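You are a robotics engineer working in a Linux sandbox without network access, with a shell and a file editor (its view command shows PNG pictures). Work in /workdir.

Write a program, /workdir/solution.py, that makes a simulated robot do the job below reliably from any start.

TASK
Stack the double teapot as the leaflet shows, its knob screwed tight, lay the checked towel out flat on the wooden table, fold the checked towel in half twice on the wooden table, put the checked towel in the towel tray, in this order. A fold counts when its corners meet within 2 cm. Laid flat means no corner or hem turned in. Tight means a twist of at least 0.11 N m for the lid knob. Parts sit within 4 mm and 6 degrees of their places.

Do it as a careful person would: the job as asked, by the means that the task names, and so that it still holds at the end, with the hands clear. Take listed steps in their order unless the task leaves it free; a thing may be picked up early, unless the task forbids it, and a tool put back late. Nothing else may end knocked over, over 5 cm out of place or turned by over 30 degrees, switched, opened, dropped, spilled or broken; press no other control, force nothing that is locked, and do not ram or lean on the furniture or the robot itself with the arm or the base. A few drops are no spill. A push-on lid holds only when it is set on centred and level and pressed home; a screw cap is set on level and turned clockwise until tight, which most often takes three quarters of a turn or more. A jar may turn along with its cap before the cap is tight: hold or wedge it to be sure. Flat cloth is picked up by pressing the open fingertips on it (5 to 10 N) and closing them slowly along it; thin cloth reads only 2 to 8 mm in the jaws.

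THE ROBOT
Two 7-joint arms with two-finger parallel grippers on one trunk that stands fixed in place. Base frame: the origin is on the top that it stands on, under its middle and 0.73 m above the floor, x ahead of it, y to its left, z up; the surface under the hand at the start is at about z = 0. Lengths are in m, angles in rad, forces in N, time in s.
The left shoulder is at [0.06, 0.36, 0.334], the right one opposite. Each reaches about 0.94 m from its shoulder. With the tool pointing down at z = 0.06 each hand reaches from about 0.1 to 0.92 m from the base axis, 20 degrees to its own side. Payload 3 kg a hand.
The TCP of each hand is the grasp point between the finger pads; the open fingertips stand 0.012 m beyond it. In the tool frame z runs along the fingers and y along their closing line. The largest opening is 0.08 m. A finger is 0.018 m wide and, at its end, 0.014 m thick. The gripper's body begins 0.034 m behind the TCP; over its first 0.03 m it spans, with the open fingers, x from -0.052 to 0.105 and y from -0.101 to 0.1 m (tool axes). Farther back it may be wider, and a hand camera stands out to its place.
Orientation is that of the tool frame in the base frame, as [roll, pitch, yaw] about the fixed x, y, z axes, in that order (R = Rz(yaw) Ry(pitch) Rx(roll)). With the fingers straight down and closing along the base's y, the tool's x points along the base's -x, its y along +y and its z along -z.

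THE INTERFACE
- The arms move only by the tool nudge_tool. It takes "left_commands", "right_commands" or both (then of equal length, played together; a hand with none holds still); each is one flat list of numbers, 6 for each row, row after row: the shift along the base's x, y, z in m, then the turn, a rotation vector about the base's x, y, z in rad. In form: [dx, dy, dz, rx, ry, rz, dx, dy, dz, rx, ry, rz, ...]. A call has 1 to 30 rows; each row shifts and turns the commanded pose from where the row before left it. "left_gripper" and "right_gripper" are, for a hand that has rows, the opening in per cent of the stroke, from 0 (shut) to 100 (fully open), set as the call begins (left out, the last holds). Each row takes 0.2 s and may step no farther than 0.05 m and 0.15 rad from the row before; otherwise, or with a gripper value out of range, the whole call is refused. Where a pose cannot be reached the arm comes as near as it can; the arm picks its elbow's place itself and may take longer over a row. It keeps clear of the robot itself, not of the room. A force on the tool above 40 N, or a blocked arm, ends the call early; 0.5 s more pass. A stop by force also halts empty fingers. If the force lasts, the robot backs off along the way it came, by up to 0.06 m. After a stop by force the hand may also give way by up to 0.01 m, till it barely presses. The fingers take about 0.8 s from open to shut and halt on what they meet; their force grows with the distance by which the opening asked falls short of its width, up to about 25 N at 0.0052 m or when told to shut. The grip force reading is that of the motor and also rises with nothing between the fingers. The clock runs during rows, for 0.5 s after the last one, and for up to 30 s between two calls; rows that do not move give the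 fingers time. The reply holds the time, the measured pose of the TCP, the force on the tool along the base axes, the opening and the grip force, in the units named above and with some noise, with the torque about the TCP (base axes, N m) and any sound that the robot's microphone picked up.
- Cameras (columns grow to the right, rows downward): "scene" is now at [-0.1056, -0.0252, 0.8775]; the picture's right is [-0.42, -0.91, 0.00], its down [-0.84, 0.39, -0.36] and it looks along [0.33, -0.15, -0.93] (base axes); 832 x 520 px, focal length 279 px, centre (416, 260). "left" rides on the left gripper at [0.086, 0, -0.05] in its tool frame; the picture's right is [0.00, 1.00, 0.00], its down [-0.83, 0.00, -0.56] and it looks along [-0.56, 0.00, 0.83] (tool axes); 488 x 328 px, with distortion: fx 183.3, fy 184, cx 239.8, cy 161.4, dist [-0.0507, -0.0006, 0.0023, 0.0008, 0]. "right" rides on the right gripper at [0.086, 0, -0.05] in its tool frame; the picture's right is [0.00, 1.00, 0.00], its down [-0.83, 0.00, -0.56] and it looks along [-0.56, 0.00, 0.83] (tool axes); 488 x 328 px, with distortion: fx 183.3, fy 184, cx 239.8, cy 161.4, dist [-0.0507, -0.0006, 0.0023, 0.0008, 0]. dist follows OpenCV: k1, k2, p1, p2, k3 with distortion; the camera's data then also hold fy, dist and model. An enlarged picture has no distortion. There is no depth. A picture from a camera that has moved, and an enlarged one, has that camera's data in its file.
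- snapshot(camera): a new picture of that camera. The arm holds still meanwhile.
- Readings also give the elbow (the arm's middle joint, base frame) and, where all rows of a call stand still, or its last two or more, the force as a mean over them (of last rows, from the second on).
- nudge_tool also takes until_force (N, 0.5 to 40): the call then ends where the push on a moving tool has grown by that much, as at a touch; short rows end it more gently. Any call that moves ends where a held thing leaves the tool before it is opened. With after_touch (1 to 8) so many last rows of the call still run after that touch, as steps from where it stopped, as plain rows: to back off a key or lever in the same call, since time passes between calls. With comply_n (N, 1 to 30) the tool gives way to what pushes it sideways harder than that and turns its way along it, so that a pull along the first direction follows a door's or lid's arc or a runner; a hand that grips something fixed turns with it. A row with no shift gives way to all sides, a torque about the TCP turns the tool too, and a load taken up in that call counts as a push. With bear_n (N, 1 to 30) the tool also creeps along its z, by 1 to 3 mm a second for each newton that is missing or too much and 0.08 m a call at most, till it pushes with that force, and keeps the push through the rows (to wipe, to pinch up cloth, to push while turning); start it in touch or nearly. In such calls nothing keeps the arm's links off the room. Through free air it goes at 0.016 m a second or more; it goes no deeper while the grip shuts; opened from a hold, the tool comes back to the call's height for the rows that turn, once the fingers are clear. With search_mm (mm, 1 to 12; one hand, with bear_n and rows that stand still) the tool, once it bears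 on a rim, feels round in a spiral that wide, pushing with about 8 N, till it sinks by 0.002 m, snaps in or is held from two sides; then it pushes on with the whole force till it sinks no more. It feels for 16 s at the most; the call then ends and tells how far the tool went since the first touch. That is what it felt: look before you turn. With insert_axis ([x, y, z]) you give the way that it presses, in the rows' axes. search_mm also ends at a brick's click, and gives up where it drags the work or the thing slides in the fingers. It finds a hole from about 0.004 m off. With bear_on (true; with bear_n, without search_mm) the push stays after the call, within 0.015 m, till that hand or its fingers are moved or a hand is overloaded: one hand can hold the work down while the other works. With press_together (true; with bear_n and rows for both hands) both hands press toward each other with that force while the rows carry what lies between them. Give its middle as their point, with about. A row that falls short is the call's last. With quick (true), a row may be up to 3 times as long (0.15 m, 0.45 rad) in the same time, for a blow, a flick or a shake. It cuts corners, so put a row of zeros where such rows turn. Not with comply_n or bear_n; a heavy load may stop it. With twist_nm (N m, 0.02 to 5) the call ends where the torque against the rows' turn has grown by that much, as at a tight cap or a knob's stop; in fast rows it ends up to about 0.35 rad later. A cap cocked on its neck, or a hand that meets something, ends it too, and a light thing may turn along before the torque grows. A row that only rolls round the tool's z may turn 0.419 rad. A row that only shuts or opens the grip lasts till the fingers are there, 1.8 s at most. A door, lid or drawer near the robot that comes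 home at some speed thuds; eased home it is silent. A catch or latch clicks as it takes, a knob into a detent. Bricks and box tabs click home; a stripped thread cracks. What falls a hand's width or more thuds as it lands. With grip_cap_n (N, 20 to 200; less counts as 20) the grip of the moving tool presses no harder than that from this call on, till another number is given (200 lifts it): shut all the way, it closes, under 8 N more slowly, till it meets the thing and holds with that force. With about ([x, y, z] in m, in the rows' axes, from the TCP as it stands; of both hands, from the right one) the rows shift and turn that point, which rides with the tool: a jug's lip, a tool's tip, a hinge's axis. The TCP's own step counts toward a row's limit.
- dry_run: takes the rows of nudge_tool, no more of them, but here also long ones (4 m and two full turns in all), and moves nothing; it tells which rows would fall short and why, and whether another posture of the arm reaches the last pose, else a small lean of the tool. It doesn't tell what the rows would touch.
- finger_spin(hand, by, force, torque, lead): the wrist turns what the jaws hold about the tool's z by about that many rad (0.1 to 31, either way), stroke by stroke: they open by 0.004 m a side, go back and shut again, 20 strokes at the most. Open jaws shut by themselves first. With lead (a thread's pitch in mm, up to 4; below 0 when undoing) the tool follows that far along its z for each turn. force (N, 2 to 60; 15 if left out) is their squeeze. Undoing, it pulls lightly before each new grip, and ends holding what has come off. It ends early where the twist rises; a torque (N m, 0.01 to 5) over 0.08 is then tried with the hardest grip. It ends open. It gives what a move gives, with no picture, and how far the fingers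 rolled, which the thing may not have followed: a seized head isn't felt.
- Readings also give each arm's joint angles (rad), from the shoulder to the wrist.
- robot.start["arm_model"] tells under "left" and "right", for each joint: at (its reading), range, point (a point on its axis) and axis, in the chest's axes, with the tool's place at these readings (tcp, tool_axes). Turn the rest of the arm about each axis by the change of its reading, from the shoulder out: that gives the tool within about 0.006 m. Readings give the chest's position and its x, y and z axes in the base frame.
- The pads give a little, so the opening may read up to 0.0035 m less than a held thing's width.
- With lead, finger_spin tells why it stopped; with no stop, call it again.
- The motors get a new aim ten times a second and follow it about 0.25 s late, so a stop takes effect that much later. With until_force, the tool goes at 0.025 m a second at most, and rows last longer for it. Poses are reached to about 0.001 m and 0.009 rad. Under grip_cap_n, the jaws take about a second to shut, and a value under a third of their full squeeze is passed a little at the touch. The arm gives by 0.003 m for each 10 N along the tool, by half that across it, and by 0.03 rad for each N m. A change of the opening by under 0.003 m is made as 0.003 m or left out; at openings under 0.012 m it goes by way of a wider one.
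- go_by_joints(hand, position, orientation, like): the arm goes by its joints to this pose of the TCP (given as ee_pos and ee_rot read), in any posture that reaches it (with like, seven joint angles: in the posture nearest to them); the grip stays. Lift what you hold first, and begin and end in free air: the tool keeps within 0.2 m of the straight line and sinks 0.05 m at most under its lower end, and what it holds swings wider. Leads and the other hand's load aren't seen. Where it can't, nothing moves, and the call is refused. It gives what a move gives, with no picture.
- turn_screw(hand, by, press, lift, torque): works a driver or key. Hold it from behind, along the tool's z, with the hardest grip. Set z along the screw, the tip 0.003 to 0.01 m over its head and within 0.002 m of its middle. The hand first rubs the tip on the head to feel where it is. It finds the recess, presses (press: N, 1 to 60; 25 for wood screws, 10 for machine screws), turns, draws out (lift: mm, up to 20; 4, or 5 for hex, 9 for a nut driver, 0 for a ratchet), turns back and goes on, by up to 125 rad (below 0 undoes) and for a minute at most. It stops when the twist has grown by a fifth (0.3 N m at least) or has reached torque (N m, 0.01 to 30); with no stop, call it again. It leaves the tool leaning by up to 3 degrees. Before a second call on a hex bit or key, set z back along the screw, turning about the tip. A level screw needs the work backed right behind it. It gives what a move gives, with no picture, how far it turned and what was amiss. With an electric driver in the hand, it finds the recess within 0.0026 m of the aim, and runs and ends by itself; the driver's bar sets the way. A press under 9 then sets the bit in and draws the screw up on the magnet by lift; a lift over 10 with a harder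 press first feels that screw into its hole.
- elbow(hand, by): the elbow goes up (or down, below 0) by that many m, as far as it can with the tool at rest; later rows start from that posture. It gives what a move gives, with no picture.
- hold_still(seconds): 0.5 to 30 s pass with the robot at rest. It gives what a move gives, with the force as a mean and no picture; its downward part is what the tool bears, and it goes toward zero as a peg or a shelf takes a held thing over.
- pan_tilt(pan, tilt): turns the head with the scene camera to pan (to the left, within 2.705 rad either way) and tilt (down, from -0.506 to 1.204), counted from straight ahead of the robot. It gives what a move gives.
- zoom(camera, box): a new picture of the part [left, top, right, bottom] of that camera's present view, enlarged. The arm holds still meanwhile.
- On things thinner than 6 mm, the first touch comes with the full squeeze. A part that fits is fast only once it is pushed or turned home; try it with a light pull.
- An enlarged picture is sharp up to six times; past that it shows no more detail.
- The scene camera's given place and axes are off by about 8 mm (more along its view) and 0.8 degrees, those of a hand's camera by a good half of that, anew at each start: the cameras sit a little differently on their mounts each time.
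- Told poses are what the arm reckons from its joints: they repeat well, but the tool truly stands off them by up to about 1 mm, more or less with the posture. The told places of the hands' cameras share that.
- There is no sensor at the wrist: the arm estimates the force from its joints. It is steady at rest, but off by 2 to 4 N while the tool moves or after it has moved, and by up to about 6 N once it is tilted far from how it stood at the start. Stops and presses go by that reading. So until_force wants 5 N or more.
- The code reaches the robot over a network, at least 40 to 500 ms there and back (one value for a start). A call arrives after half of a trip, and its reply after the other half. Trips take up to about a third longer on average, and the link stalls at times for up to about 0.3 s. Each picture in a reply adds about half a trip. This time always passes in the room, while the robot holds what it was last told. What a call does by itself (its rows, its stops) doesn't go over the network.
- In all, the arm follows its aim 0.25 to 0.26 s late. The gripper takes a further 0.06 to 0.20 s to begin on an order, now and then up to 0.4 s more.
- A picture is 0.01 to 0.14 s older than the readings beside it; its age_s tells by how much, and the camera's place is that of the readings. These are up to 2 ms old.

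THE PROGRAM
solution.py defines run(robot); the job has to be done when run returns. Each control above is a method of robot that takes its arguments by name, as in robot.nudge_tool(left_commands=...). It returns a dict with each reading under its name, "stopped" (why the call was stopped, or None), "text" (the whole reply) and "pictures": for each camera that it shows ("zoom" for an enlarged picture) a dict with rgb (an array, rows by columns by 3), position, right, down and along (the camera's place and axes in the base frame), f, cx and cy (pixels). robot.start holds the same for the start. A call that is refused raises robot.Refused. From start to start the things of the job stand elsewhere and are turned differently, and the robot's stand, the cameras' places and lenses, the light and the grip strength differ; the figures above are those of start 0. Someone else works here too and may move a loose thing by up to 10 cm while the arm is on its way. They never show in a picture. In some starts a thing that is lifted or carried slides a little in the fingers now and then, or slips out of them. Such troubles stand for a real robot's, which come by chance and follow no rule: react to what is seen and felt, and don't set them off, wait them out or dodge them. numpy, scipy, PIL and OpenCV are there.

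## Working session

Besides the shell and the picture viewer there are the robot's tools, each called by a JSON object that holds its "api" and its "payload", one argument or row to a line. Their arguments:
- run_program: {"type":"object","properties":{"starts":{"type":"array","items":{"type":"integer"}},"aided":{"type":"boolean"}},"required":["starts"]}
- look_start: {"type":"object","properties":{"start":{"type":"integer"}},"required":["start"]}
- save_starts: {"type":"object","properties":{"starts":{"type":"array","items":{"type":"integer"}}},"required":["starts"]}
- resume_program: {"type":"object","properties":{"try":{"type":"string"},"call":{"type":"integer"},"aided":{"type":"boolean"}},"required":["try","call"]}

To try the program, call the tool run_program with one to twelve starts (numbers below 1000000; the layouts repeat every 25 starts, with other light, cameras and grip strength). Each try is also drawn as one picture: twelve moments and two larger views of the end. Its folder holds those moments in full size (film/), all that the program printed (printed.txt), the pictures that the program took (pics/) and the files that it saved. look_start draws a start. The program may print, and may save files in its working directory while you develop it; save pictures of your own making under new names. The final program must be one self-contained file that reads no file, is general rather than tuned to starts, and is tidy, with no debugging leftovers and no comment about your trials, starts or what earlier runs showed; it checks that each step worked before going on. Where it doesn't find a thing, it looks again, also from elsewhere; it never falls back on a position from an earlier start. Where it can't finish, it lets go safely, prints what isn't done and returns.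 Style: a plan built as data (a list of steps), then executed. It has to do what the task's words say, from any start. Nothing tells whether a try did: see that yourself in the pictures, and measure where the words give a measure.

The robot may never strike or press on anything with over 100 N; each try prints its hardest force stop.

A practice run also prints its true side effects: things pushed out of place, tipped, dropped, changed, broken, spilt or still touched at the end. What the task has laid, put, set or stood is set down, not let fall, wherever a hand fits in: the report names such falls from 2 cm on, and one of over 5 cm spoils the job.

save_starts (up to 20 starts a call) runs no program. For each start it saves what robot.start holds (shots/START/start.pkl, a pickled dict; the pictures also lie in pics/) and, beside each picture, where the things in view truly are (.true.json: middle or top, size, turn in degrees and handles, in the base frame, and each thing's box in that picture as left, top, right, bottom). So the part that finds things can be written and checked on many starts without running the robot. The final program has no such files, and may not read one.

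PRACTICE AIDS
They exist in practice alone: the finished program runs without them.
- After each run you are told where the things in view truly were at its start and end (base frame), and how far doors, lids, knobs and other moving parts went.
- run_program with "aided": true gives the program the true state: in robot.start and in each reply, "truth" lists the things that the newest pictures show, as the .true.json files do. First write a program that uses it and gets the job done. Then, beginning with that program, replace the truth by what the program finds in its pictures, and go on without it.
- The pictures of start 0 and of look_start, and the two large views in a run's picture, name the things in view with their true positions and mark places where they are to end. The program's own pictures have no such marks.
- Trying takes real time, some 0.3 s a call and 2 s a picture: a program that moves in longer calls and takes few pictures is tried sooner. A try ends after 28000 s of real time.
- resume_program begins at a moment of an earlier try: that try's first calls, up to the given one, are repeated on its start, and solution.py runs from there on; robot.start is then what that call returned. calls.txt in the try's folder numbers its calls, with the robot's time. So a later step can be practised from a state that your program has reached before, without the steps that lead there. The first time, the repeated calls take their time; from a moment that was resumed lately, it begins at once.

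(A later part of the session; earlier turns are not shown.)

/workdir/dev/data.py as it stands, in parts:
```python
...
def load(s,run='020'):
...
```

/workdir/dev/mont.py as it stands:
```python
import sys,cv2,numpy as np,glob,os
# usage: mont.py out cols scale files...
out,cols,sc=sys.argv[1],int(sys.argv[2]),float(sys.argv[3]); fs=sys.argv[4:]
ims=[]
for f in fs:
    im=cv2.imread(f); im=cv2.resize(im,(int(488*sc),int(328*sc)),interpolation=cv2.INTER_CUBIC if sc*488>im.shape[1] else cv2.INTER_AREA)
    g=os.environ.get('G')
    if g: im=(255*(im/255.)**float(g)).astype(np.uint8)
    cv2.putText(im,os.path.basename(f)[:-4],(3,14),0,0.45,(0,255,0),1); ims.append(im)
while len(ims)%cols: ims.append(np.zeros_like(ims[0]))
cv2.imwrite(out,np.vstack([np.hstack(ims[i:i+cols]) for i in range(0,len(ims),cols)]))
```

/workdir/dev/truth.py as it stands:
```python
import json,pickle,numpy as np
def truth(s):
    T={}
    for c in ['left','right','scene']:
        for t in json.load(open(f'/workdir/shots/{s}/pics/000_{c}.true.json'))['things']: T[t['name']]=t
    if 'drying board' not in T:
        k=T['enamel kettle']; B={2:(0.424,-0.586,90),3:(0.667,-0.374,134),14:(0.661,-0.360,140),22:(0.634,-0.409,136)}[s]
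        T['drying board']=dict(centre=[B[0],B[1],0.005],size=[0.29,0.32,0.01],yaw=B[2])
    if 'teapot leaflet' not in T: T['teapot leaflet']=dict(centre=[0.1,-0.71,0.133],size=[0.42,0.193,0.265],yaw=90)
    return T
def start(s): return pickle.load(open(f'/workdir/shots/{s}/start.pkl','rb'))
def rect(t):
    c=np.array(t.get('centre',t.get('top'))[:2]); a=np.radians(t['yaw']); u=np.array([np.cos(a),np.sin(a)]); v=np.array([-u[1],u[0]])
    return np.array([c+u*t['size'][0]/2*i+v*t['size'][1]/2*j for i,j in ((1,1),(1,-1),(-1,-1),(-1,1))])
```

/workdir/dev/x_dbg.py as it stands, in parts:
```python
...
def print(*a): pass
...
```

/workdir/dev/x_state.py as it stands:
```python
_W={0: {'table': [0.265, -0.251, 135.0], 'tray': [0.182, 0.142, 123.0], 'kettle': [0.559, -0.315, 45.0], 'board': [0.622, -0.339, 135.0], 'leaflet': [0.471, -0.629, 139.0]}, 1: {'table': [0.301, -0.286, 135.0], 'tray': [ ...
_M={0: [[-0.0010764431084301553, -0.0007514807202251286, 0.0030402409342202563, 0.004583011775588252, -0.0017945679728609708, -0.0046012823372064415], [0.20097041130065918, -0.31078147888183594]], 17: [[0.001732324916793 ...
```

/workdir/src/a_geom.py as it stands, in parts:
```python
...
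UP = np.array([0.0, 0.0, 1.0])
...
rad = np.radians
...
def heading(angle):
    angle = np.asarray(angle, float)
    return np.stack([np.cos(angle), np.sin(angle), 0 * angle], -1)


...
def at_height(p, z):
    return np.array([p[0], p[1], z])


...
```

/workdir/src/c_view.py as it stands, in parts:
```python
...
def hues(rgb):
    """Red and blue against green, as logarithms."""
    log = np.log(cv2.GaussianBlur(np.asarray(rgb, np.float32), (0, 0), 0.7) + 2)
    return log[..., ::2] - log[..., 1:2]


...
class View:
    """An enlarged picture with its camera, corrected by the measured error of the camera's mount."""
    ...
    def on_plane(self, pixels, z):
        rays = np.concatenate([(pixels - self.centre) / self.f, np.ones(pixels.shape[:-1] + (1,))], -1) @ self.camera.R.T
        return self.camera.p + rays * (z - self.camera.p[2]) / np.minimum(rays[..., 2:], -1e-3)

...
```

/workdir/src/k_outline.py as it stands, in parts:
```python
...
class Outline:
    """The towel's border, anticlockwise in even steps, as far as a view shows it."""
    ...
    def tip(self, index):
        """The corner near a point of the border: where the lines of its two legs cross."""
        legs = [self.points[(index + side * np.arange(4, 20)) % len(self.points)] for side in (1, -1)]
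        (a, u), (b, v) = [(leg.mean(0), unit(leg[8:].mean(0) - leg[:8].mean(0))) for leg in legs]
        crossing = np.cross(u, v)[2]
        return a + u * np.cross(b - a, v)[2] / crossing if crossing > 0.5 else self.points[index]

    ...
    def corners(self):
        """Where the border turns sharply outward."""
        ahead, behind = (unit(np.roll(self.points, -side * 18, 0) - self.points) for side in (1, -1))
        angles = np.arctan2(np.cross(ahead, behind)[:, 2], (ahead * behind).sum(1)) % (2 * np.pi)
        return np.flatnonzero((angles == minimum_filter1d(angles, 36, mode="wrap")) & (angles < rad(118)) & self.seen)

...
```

```bash
cd /workdir && cat dev/x_t.py dev/x_e.py dev/x_dbg.py; cat mk mx lg; cat dev/last dev/mp; ls tries 2>/dev/null | tail -5; ls
```

```text
# ---- towel harness
_L={0: [0.5923, 0.0338, 0.3231], 1: [0.6083, -0.0785, 0.3212], 2: [0.4851, -0.0084, 0.3271], 3: [0.6003, -0.0188, 0.306], 4: [0.6047, 0.0371, 0.3303], 5: [0.4834, -0.0389, 0.3798], 6: [0.6394, 0.0254, 0.3905], 7: [0.5347, 0.0123, 0.3251], 8: [0.5367, -0.0232, 0.3087], 9: [0.5669, 0.0525, 0.3565], 10: [0.557, -0.0549, 0.3454], 11: [0.5328, 0.0478, 0.3874], 12: [0.5755, 0.0202, 0.2984], 13: [0.6123, 0.01, 0.343], 14: [0.4835, -0.0402, 0.3624], 15: [0.6558, 0.0258, 0.3743], 16: [0.6169, -0.0519, 0.2944], 17: [0.5571, -0.0508, 0.3551], 18: [0.5583, -0.0457, 0.3456], 19: [0.5971, -0.0014, 0.3179], 20: [0.5279, -0.0221, 0.2838], 21: [0.4845, 0.0264, 0.3851], 22: [0.5513, -0.0948, 0.3177], 23: [0.4846, 0.0174, 0.3115], 24: [0.5566, -0.0557, 0.3205]}
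def which(robot): return min(_L,key=lambda s:np.linalg.norm(np.array(_L[s])-robot.start['left_ee_pos']))
def ts(p):
    T=_S[0].table; return str(np.round(np.asarray(p)@np.array([T.along,T.out,UP]).T*1000).astype(int).tolist()).replace(' ','')
def truth(): return np.array(_TR['checked towel']['own_corners'])
def spread(C): return int(1000*max(norm(a-b) for a in C for b in C))
def _look(r,sc,*a):
    m='%.4f %s mis %.0f c%d'%(sc.outline.area,np.round(1000*sides_of(r)).astype(int),1000*sc.outline.misfit(r),_N[0])
    if 'checked towel' in _TR:
        C=truth(); A=sc.outline.area
        if A>0.09: m+=' open %s top %s z %s'%(_TR['checked towel']['lies_open'],_TR['checked towel']['top_z'],(1000*C[[0,3],2]).astype(int))
        elif norm(C[0]-C[1])<0.08 and norm(C[0]-C[3])>0.2: m+=' F1 %s %s hem %s'%(ts(C[0]-C[1]),ts(C[3]-C[2]),ts(r[:2].mean(0)-C.mean(0)))
        elif spread(C)<250: m+=' F2 %d %s z%.0f'%(spread(C),ts(C-getattr(sc,'corner',C.mean(0))*[1,1,0]),1000*_TR['checked towel']['top_z'])
    if sc.outline.area>0.075 or 'F' in m or sc.outline.area<0.05: log('  see',m)
_wrap('look_at_towel',_look)
_wrap('pinch',lambda r,sc,g,*a:log('  pinch',*['%s %.1f %s'%(a.name[0],1000*a.gap,a.noted) for a in g]))
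def note(g):
    for a in g: a.noted='(F%.0f t%.2f)'%(a.reading('wrist_force')[2],np.degrees(a.pose.R[2,1]))
_wrap('slide',lambda r,sc,a,g,goal,*k:log('  slide',ts(goal.p-g.p),'checked towel' in _TR and len(sc.outline.points)<520 and 0 or ''))
def peek(a): a.rig.call('zoom',camera=a.name,box=[120,110,360,271])
def quick_survey(sc):
    PARTS.clear(); survey(sc); T=sc.table
    if 0: log('edge err %.0f facing %.1f'%(1000*(T.edge-np.array(_TR['wooden table']['top'])@T.out-0.395),np.degrees(T.facing)+90-_TR['wooden table']['yaw']),'tray',sc.tray is not None and ts(sc.tray.p-at_height(_TR['towel tray'].get('top',_TR['towel tray'].get('centre')),0)),'leaflet',sc.leaflet is not None)
    sc.right.go(within_reach(sc.right,Pose(at_height(sc.right.pose.p,0.3),sc.right.pose.R))); sc.things=finished_stack(sc)
def to_tray(sc,kind,w=0.05,out=0.01,tilt=6,zend=0.045,drag=0.015):
    t=_TR['towel tray']; sc.tray=Pose(at_height(t.get('top',t.get('centre')),0),turned(rad(t['yaw']-90+90))); arm,T=sc.right,sc.table; Q=sc.outline.quadrangle(T.along); mid=Q.mean(0)
    point={'A':Q[0],'B':Q[1:3].mean(0),'D':Q[2]}[kind]; way=level(point-mid); length=2*norm(point-mid)
    cam=max((np.cross(UP,way)*s for s in (1,-1)),key=lambda c:-abs(arm.roll(grip_at(point,c)))); th=rad(tilt)
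    grip=Pose(at_height(point-way*(w/2-out-0.012*np.sin(th)),0.012+(w/2+0.014)*np.sin(th)),tool_rot(bearing(cam),leaning(-way,th)))
    sc.travel(arm,shifted(grip,UP*0.04),gap=w); press_on(arm,grip,3); z=arm.pose.p[2]; peek(arm)
    for k in range(1,6): persist(arm.nudge,-way*w/10-UP*w/10*np.sin(th)*(k<5),2,gap=w*(1-k/5))
    persist(arm.set_gap,0); peek(arm); log('  scoop',kind,'dz %.1f gap %.1f'%(1000*(z-grip.p[2]),1000*arm.gap))
    hold=Hold(sc,[arm],way); R=turned(wrap(2*(bearing(sc.tray.R[:,0])-bearing(Q[1]+Q[2]-Q[0]-Q[3])))/2)
    hold.move((at_height(mid+0.3*(point-mid),length+0.03),way),speed=0.08); peek(arm); log('  hang',spread(truth()),ts(truth()-arm.pose.p))
    end=at_height(sc.tray.p+R@(point-mid-0.025*way),zend); way=R@way
    hold.move((at_height(end-way*length,length+0.04),way)); hold.drape(end,way,length-0.015,drag=drag,speed=0.06); peek(arm)
    let_lie(sc,[arm],0.04); sc.towel=sc.tray.p; Q=look_at_towel(sc,0.17); log('  in tray',(1000*carry(inverse(sc.tray),Q)[:,:2]).round().tolist())
def fake_scene(robot,n=None):
    """scene from the truth of start n (< 25); calibrates the camera unless an earlier run did"""
    n=which(robot) if n is None else n; w=_W[n]; sc=Scene(robot); sc.n=n; P=lambda k,z=0,a=0:Pose(at_height(w[k],z),turned(rad(w[k][2]+a)))
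    tb=sc.table=Table.__new__(Table); f=rad(w['table'][2]-90); tb.facing=f; tb.out,tb.along=heading(f),heading(f-np.pi/2); tb.edge=P('table').p@tb.out+0.395
    sc.board=P('board',0,-90); l=P('leaflet',0,-90); sc.leaflet=shifted(l,l.R@[0.0965,0,0]); sc.tray=P('tray'); k=P('kettle',BOARD_TOP); sc.things[KETTLE]=shifted(k,0.0017*k.R[:,0])
    if n in _M: sc.right.mount,sc.right.wood=np.array(_M[n][0]),np.array(_M[n][1])
    else:
        sc.travel(sc.left,PARKED,gap=STROKE); sc.travel(sc.right,overhead(sc,in_lane(sc,0.25,0)),gap=STROKE); look(sc.right); calibrate(sc)
        __import__('json').dump([sc.right.mount.tolist(),sc.right.wood.tolist()],open('mount.json','w'))
        sc.right.go(within_reach(sc.right,Pose(at_height(sc.right.pose.p,0.3),sc.right.pose.R)))
    for kind in HANDLING: sc.things[kind]=seat_of(kind,sc.things)
    sc.towel=in_lane(sc,0.2,0); return sc
def tiny(sc,at=None,r=0.2):
    P=getattr(sc,'cam',None) or sc.rig.call('snapshot',camera='scene')['pictures']['scene']; sc.cam=P
    d=(sc.towel if at is None else at)-np.array(P['position']); z=d@P['along']; u=P['f']*(d@P['right'])/z+P['cx']; v=P['f']*(d@P['down'])/z+P['cy']; r=P['f']*r/z
    sc.rig.call('zoom',camera='scene',box=[int(x) for x in (max(u-1.6*r,0),max(v-r,0),u+1.6*r,v+r)]); return truth()
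def resumed(robot):
    n={95:17,126:3,91:0,124:22}[int(round(robot.start['t']))]; sc=fake_scene(robot,n); sc.towel=in_lane(sc,0.13,0); look_at_towel(sc,0.19); return sc
def state(sc,label,arm=None):
    C=tiny(sc,r=0.16); o=getattr(sc,'origin',None)
    if o is None: o=sc.origin=C[0]*[1,1,0]
    log('  ',label,spread(C),ts(C-o)); return C
def packet(robot,n):
    sc=fake_scene(robot,n); sc.towel=in_lane(sc,0.14,0); return sc
def shove(sc,arm,start,way,steps,gap,cam=None,label='push',z=0.0005):
    cam=way if cam is None else cam
    grip=max((grip_at(start,cam*s) for s in (1,-1)),key=lambda g:-abs(arm.roll(g)))
    sc.travel(arm,shifted(grip,UP*0.03),gap=gap); press_on(arm,grip,0); arm.nudge(UP*z,1)
    for d in steps:
        persist(arm.go,shifted(arm.pose,way*d),speed=0.03); state(sc,label)
    peek(arm)
    arm.go(shifted(arm.pose,-way*0.008),within_reach(arm,shifted(arm.pose,UP*0.05-way*0.008)),speed=0.1)
def rel(sc,label,o=None):
    C=tiny(sc,r=0.2); log('  ',label,ts(C-(sc.right.pose.p*[1,1,0] if o is None else o))); return C
_wrap('scoop',lambda r,sc,g,*a:log('  scoop',*['%s %.1f %s'%(a.name[0],1000*a.gap,a.noted) for a in g]))
def seen(sc,corner):
    sc.corner=corner
    if 'checked towel' in _TR: C=truth(); log('  corner',ts(C[2:]-corner),'held',ts(C[:2]-sc.right.pose.p))
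def run(robot):
    sc=resumed(robot)
    TUNE.update({3:dict(),0:dict(),17:dict(sweep=0.011),22:dict(sweep=0.011)}[sc.n])
    succeeds(sc,'fold2',fold_twice)


# ---- development tracing
import time as _time, traceback as _tb
np.set_printoptions(precision=4, suppress=True, linewidth=170)
VERBOSE = 0
def print(*a): pass
_LOG = open('log.txt', 'w'); _S = []; _TR = {}
_NAMES = dict(kettle='enamel kettle', teapot='enamel teapot', strainer='tea strainer', lid='teapot lid', knob='lid knob', collar='knob collar')
def log(*a):
    __import__('builtins').print('%.0f' % float(_S[0].rig.state['t']) if _S else '', *a, file=_LOG, flush=True)
def _mm(v): return '(' + ' '.join('%.1f' % (1000 * x) for x in v) + ')'
def _err(kind, pose):
    t = _TR.get(_NAMES[kind.name])
    if not t: return ''
    d = carry(pose, kind.centre) - t['centre']
    if kind.limbs: d += heading(rad(t['yaw'])) * (0.003 if kind is TEAPOT else 0.0017)
    return 'err' + _mm(d) + ' tilt %.0f/%s' % (np.degrees(tilt_of(pose)), t['tilt'])
_Scene_init = Scene.__init__
def _init(self, robot):
    if 'arm_model' not in robot.start:
        robot.start['arm_model'] = {'left': {'point': [[0.06, 0.36, 0]]}, 'right': {'point': [[0.06, -0.36, 0]]}}; robot.start['chest position'] = [0, 0, 0.334]
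    _Scene_init(self, robot); _S.append(self)
Scene.__init__ = _init
_call = Rig.call; _N = [0, 0]
def _traced_call(self, control, **kw):
    r = _call(self, control, **kw); _N[0] += 1; _N[1] += control == 'zoom'
    for t in r.get('truth') or []: _TR[t['name']] = t
    extra = [x for x in r['text'].split('\n') if 'heard' in x or 'short' in x or 'reach' in x]
    if r['stopped'] and 'limit at 40' in r['stopped']: log('   spike',r['stopped'][8:28],_N[0])
    elif (r['stopped'] and 'as was asked' not in r['stopped']) or extra: log('   call', _N[0], str(r['stopped'])[8:80], [x[:10] + x[-90:] for x in extra], r.get('right_ee_pos'))
    return r
Rig.call = _traced_call
def _wrap(name, show):
    f = globals()[name]
    def g(*a, **k):
        t0 = _time.process_time(); r = f(*a, **k); m = show(r, *a, **k)
        if m: log(name, m, '[c%d p%d %.1fs]' % (_N[0], _N[1], _time.process_time() - t0))
        return r
    globals()[name] = g
if 0: _wrap('fit', lambda r, kind, poses, views, span, rise=1, *a, **k: None if span == 0.015 or span == 0.016 else '%s %.2f %s %s' % (kind.name, r[0], _mm(r[1].p), _err(kind, r[1])))
if 0: _wrap('calibrate', lambda r, s: _mm(s.right.mount))
if 0: _wrap('detect', lambda r, kind, *a: kind.name + str([(round(float(q), 2), p.p[:2].round(3).tolist()) for q, p in r]))
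_wrap('choose_grasp', lambda r, s, kind, pose, things, leans=0, *a, **k: None if leans == (0,) else kind.name + (' None' if r is None else ' lean %.0f tilt %.0f roll %.0f' % (np.degrees(angle_between(-r.R[:, 2], pose.R[:, 2])), np.degrees(angle_between(r.R[:, 2], -UP)), np.degrees(s.right.roll(r)))))
_wrap('pick', lambda r, s, kind, tool: 'gap %.4f' % s.right.gap)
_wrap('feel_way', lambda r, arm, g, *a, **k: '%s dz %.1f' % (r, 1000 * (arm.pose.p[2] - g.p[2])))
_wrap('set_down', lambda r, s, g: _mm(s.right.pose.p))
_wrap('seen_in_hand', lambda r, s, v: _err(s.right.load.kind, compose(s.right.pose, s.right.load.pose)))
_succeeds = succeeds
def succeeds(scene, name, action, *a):
    if VERBOSE: log('==', name, '[c%d]' % _N[0])
    def traced(*a):
        try: action(*a)
        except Trouble as t: log('TROUBLE', name, t, 'c%d' % _N[0]); raise
    return _succeeds(scene, name, traced, *a)
#!/bin/bash
# mk [extras...]: build solution.py from src (plus development files)
cd /workdir; cat src/[a-z]_*.py "$@" > solution.py; python -m py_compile solution.py
#!/bin/bash
cd /workdir; python dev/gen.py; ./mk dev/x_dbg.py dev/x_state.py dev/x_t.py "$@" dev/x_e.py
#!/bin/bash
# lg RUN [width]: logs of a run
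for d in /workdir/runs/$1_start*; do echo "-- $(basename $d)"; cut -c1-${2:-200} $d/log.txt; done
#!/bin/bash
# last N scale RUN... : montage of the last N pictures of each run folder
n=$1; sc=$2; shift 2; f=""
for r in "$@"; do for d in /workdir/runs/${r}*; do f="$f $(ls $d/pics/*.png | tail -$n)"; done; done
G=${G:-0.8} python /workdir/dev/mont.py /workdir/pics/m0.png ${C:-$n} $sc $f
#!/bin/bash
# mp cols scale run start:pic,pic ...
c=$1; sc=$2; r=$3; shift 3; f=""
for a in "$@"; do s=${a%%:*}; for p in $(echo ${a#*:} | tr , ' '); do f="$f $(ls /workdir/runs/${r}_start$s/pics/$(printf %03d $((10#$p)))_*.png | head -1)"; done; done
G=${G:-0.8} python /workdir/dev/mont.py /workdir/pics/m0.png $c $sc $f
__pycache__
dev
lg
mk
mx
pics
runs
shots
solution.py
src
start0
tab.txt
```

```bash
cd /workdir; ./lg 066; ./lg 065; ls runs/066_start17/pics
```

```text
-- 066_start17
97   see 0.0605 [304 226 309 199] mis 20 c3 F1 [-11,-1,-2] [-9,9,0] hem [1,-4,-3]
120   scoop l 3.1 (F4 t2.84) r 3.6 (F5 t-3.01)
126   corner [[-5,-32,1],[-11,-22,1]] held [[-2,-4,1],[-2,-12,14]]
148   see 0.0345 [133 252 133 216] mis 33 c35 F2 49 [[0,11,14],[3,7,4],[-12,-35,1],[-17,-24,1]] z26
148 TROUBLE fold2 the second fold is not neat c35
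-- 065_start3
128   see 0.0597 [303 204 303 198] mis 8 c3 F1 [-12,-1,-2] [-11,6,1] hem [3,-3,-2]
152    call 14 in row 2 (left hand): the held thing left the tool; the commanded pose i [] [0.3274, -0.0593, 0.0146]
157   scoop l 5.5 (F4 t2.72) r 3.5 (F4 t-3.07)
163   corner [[-1,1,1],[-11,7,2]] held [[-1,-9,-12],[-1,-12,15]]
185   see 0.0325 [156 202 160 215] mis 9 c34 F2 37 [[-35,-2,18],[-20,1,6],[-1,0,1],[-12,6,1]] z25
055_zoom.json
055_zoom.png
058_zoom.json
058_zoom.png
062_zoom.json
062_zoom.png
076_zoom.json
076_zoom.png
080_zoom.json
080_zoom.png
083_zoom.json
083_zoom.png
085_zoom.json
085_zoom.png
094_zoom.json
094_zoom.png
096_zoom.json
096_zoom.png
```

```bash
cd /workdir && dev/last 9 0.5 066_start17 >/dev/null; C=3 dev/last 9 0.55 066_start17; cat runs/066_start17/calls.txt | tail -40 | cut -c1-150
```

```text
36 87.2 s nudge_tool
37 88.9 s nudge_tool
38 91.7 s nudge_tool
39 95.0 s nudge_tool
40 95.2 s zoom
41 96.2 s nudge_tool
42 97.1 s nudge_tool
43 97.3 s zoom
44 99.9 s nudge_tool
45 104.4 s nudge_tool
46 104.6 s zoom
47 105.8 s nudge_tool
48 108.6 s nudge_tool
49 111.3 s nudge_tool
50 112.2 s nudge_tool
51 113.3 s nudge_tool
52 114.3 s nudge_tool
53 115.4 s nudge_tool
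54 116.5 s nudge_tool
55 118.2 s nudge_tool
56 119.1 s nudge_tool
57 120.2 s nudge_tool
58 120.4 s zoom
59 122.2 s nudge_tool
60 126.2 s nudge_tool
61 126.3 s zoom
62 128.6 s nudge_tool
63 130.7 s nudge_tool
64 130.9 s zoom
65 132.5 s nudge_tool
66 132.7 s zoom
67 133.8 s nudge_tool
68 136.1 s nudge_tool
69 137.4 s nudge_tool
70 139.1 s nudge_tool
71 143.5 s nudge_tool
72 145.7 s nudge_tool
73 145.9 s zoom
74 147.8 s nudge_tool
75 147.9 s zoom
```

View /workdir/pics/m0.png

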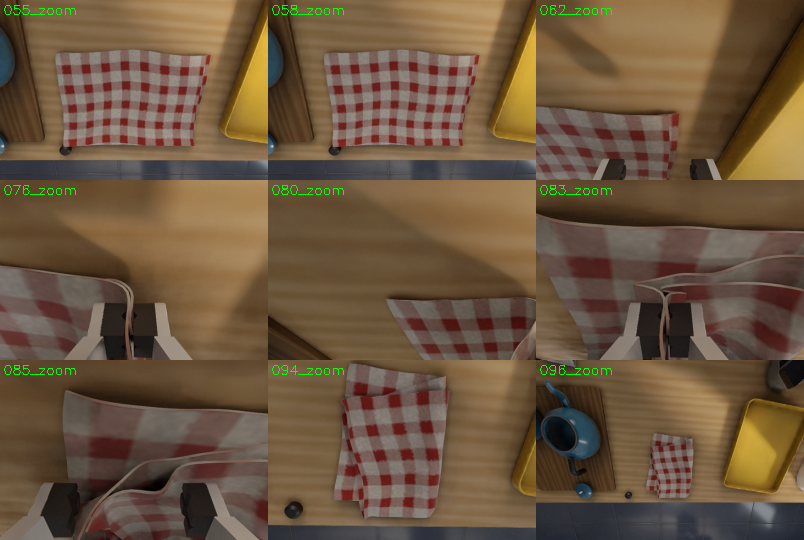

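```bash
cd /workdir && cat dev/lib.py dev/draw.py dev/gen.py | head -60; cat runs/066_start17/pics/080_zoom.json; python - <<'E'
import re
s=open('dev/x_state.py').read(); print(len(s)); print(s[:300])
E
```

```text
import glob,sys
sys.path[:0]=['/workdir/dev']
for _f in sorted(glob.glob('/workdir/src/[a-y]_*.py')): exec(compile(open(_f).read(),_f,'exec'),globals())
from data import load,mont,pic
np.set_printoptions(precision=4,suppress=True,linewidth=170)
from lib import *
import pickle,time
M=pickle.load(open('/workdir/dev/mounts.pkl','rb'))
KINDS=dict(kettle=KETTLE,teapot=TEAPOT,lid=LID,strainer=STRAINER,collar=COLLAR,knob=KNOB)
def bright(v): return (255*(np.clip(v.rgb,0,255)/255)**0.6).astype(np.uint8)
def dots(im,px,col=(0,255,0),r=14):
    for q in np.clip(px,-99,2000): cv2.circle(im,tuple((q*16).round().astype(int)),r,col,-1,cv2.LINE_AA,4)
    return im
def overlay(v,kind,pose,im=None,col=(0,255,0)):
    im=bright(v) if im is None else im
    return dots(im,v.project(carry(pose,contour(kind.edges,pose,v)[0])),col)
def err(kind,pose,t):
    P=carry(pose,kind.solid if kind.name not in('kettle','teapot') else kind.edges[2][1]); 
    c=carry(pose,kind.centre); d=c-np.array(t['centre'])
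    if kind.limbs: d+=heading(rad(t['yaw']))*(0.003 if kind is TEAPOT else 0.0017)
    return d*1000
"""writes dev/x_state.py: true layouts and the mounts measured in earlier runs"""
import glob,json,re,sys,os; sys.path.insert(0,'/workdir/dev')
from truth import truth,start
W={}
for n in range(25):
    T=truth(n); t=T['towel tray']; k=T['enamel kettle']; b=T['drying board']; l=T['teapot leaflet']; w=T['wooden table']
    W[n]=dict(table=w['top'][:2]+[w['yaw']],tray=t.get('top',t.get('centre'))[:2]+[t['yaw']],kettle=k['centre'][:2]+[k['yaw']],board=b['centre'][:2]+[b['yaw']],leaflet=l['centre'][:2]+[l['yaw']])
M={}
for f in sorted(glob.glob('/workdir/runs/*/mount.json')): M[int(re.search(r'start(\d+)',f)[1])]=json.load(open(f))
open('/workdir/dev/x_state.py','w').write('\n_W=%r\n_M=%r\n'%(W,M))
{"position": [0.241, -0.1077, 0.1517], "right": [-0.6946, 0.7194, 0.001], "down": [0.4976, 0.4793, 0.7229], "along": [0.5196, 0.5027, -0.6909], "f": 272.7, "cx": 470.9, "cy": 317.7, "age_s": 0.033}5917

_W={0: {'table': [0.265, -0.251, 135.0], 'tray': [0.182, 0.142, 123.0], 'kettle': [0.559, -0.315, 45.0], 'board': [0.622, -0.339, 135.0], 'leaflet': [0.471, -0.629, 139.0]}, 1: {'table': [0.301, -0.286, 135.0], 'tray': [0.246, 0.097, 139.0], 'kettle': [0.594, -0.351, 45.0], 'board': [0.658, -0.375,
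```

```bash
cd /workdir && cat > /tmp/t.py <<'E'
import sys; sys.path.insert(0,'/workdir/dev')
from lib import *
import json
from PIL import Image
exec(open('/workdir/dev/x_state.py').read())
def view(run,n,k):
    f=glob.glob('/workdir/runs/%s_start%d/pics/%03d_*.png'%(run,n,k))[0]
    p=json.load(open(f[:-4]+'.json')); p['rgb']=np.array(Image.open(f).convert('RGB'))
    return View(p,np.array(_M[n][0]),np.array(_M[n][1]))
v=view('066',17,80); print(v.rgb.shape)
f=rad(_W[17]['table'][2]-90); out,along=heading(f),heading(f-np.pi/2)
ts=lambda p:np.round(1000*np.asarray(p)@np.array([along,out,UP]).T).astype(int).tolist()
c=v.on_plane(np.array([[119/0.55,118/0.55]]),0.003)[0]; print(ts(c))
for d in (0,0.01,0.02,0.03,0.035):
    near=at_height(c,0)+d*out
    o=Outline(v,near,0.07); print(d,[ts(o.tip(i)) for i in o.corners()],[ts(o.points[i]) for i in o.corners()])
E
python /tmp/t.py
```

```text
(327, 488, 3)
[386, 165, 3]
0 [[388, 195, 0], [396, 222, 0]] [[393, 195, 0], [396, 222, 0]]
0.01 [[391, 202, 0]] [[391, 188, 0]]
0.02 [[396, 200, 0], [396, 239, 0]] [[393, 192, 0], [396, 239, 0]]
0.03 [[388, 193, 0], [396, 240, 0], [367, 170, 0]] [[393, 195, 0], [396, 240, 0], [378, 167, 0]]
0.035 [[398, 195, 0], [396, 239, 0]] [[393, 196, 0], [396, 239, 0]]
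```

```bash
cd /workdir && cat >> /tmp/t.py <<'E'
im=np.hstack([(255*(np.clip(v.rgb,0,255)/255)**0.6).astype(np.uint8),np.dstack([v.colours['cloth'],v.colours['check'],v.colours['wood']]).astype(np.uint8)*255])
Image.fromarray(im).save('/workdir/pics/m0.png')
h=hues(v.rgb)-np.array(_M[17][1])
for q in [(230,230),(260,230),(290,230),(320,260),(260,270),(200,230),(300,190),(450,240),(100,100)]: print(q,h[q[1],q[0]],v.rgb[q[1],q[0]])
E
python /tmp/t.py | tail -9
```

```text
(230, 230) [-0.277  0.475] [97.2679 90.7935 84.7905]
(260, 230) [-0.0691  0.4607] [81.1764 61.234  56.3003]
(290, 230) [-0.2639  0.4388] [87.6291 80.7225 72.6038]
(320, 260) [0.8582 0.3354] [58.8206 15.6925 12.3614]
(260, 270) [0.0666 0.4629] [80.0295 52.3914 48.2373]
(200, 230) [-0.0904  0.0909] [86.6503 66.8412 41.8472]
(300, 190) [-0.0096 -0.0024] [78.0038 55.1968 31.1865]
(450, 240) [0.0682 0.3772] [58.7404 38.2546 32.0976]
(100, 100) [-0.0591  0.0609] [82.6788 61.5394 37.2609]
```

View /workdir/pics/m0.png

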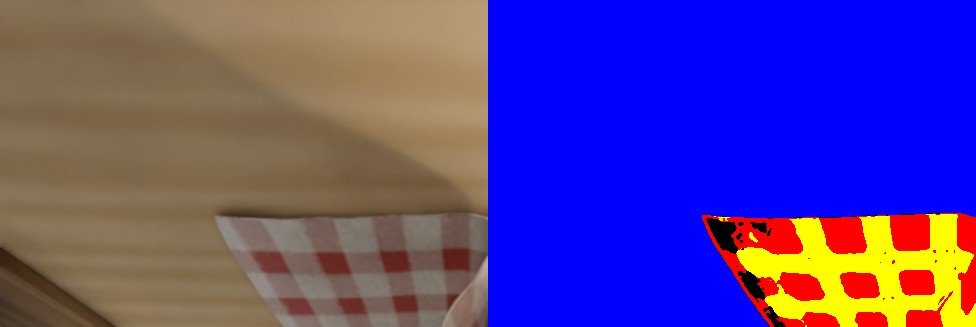

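```bash
cd /workdir && ls runs/065_start3/pics/*.png | tail -5; ls runs/062_start*/pics/*.png | tail -3; G=0.7 python dev/mont.py pics/m0.png 3 0.9 $(ls runs/065_start3/pics/*.png | tail -3) runs/066_start17/pics/083_zoom.png runs/066_start17/pics/085_zoom.png runs/066_start17/pics/094_zoom.png
```

```text
runs/065_start3/pics/092_zoom.png
runs/065_start3/pics/096_zoom.png
runs/065_start3/pics/099_zoom.png
runs/065_start3/pics/101_zoom.png
runs/065_start3/pics/110_zoom.png
runs/062_start3/pics/104_zoom.png
runs/062_start3/pics/105_zoom.png
runs/062_start3/pics/112_zoom.png
```

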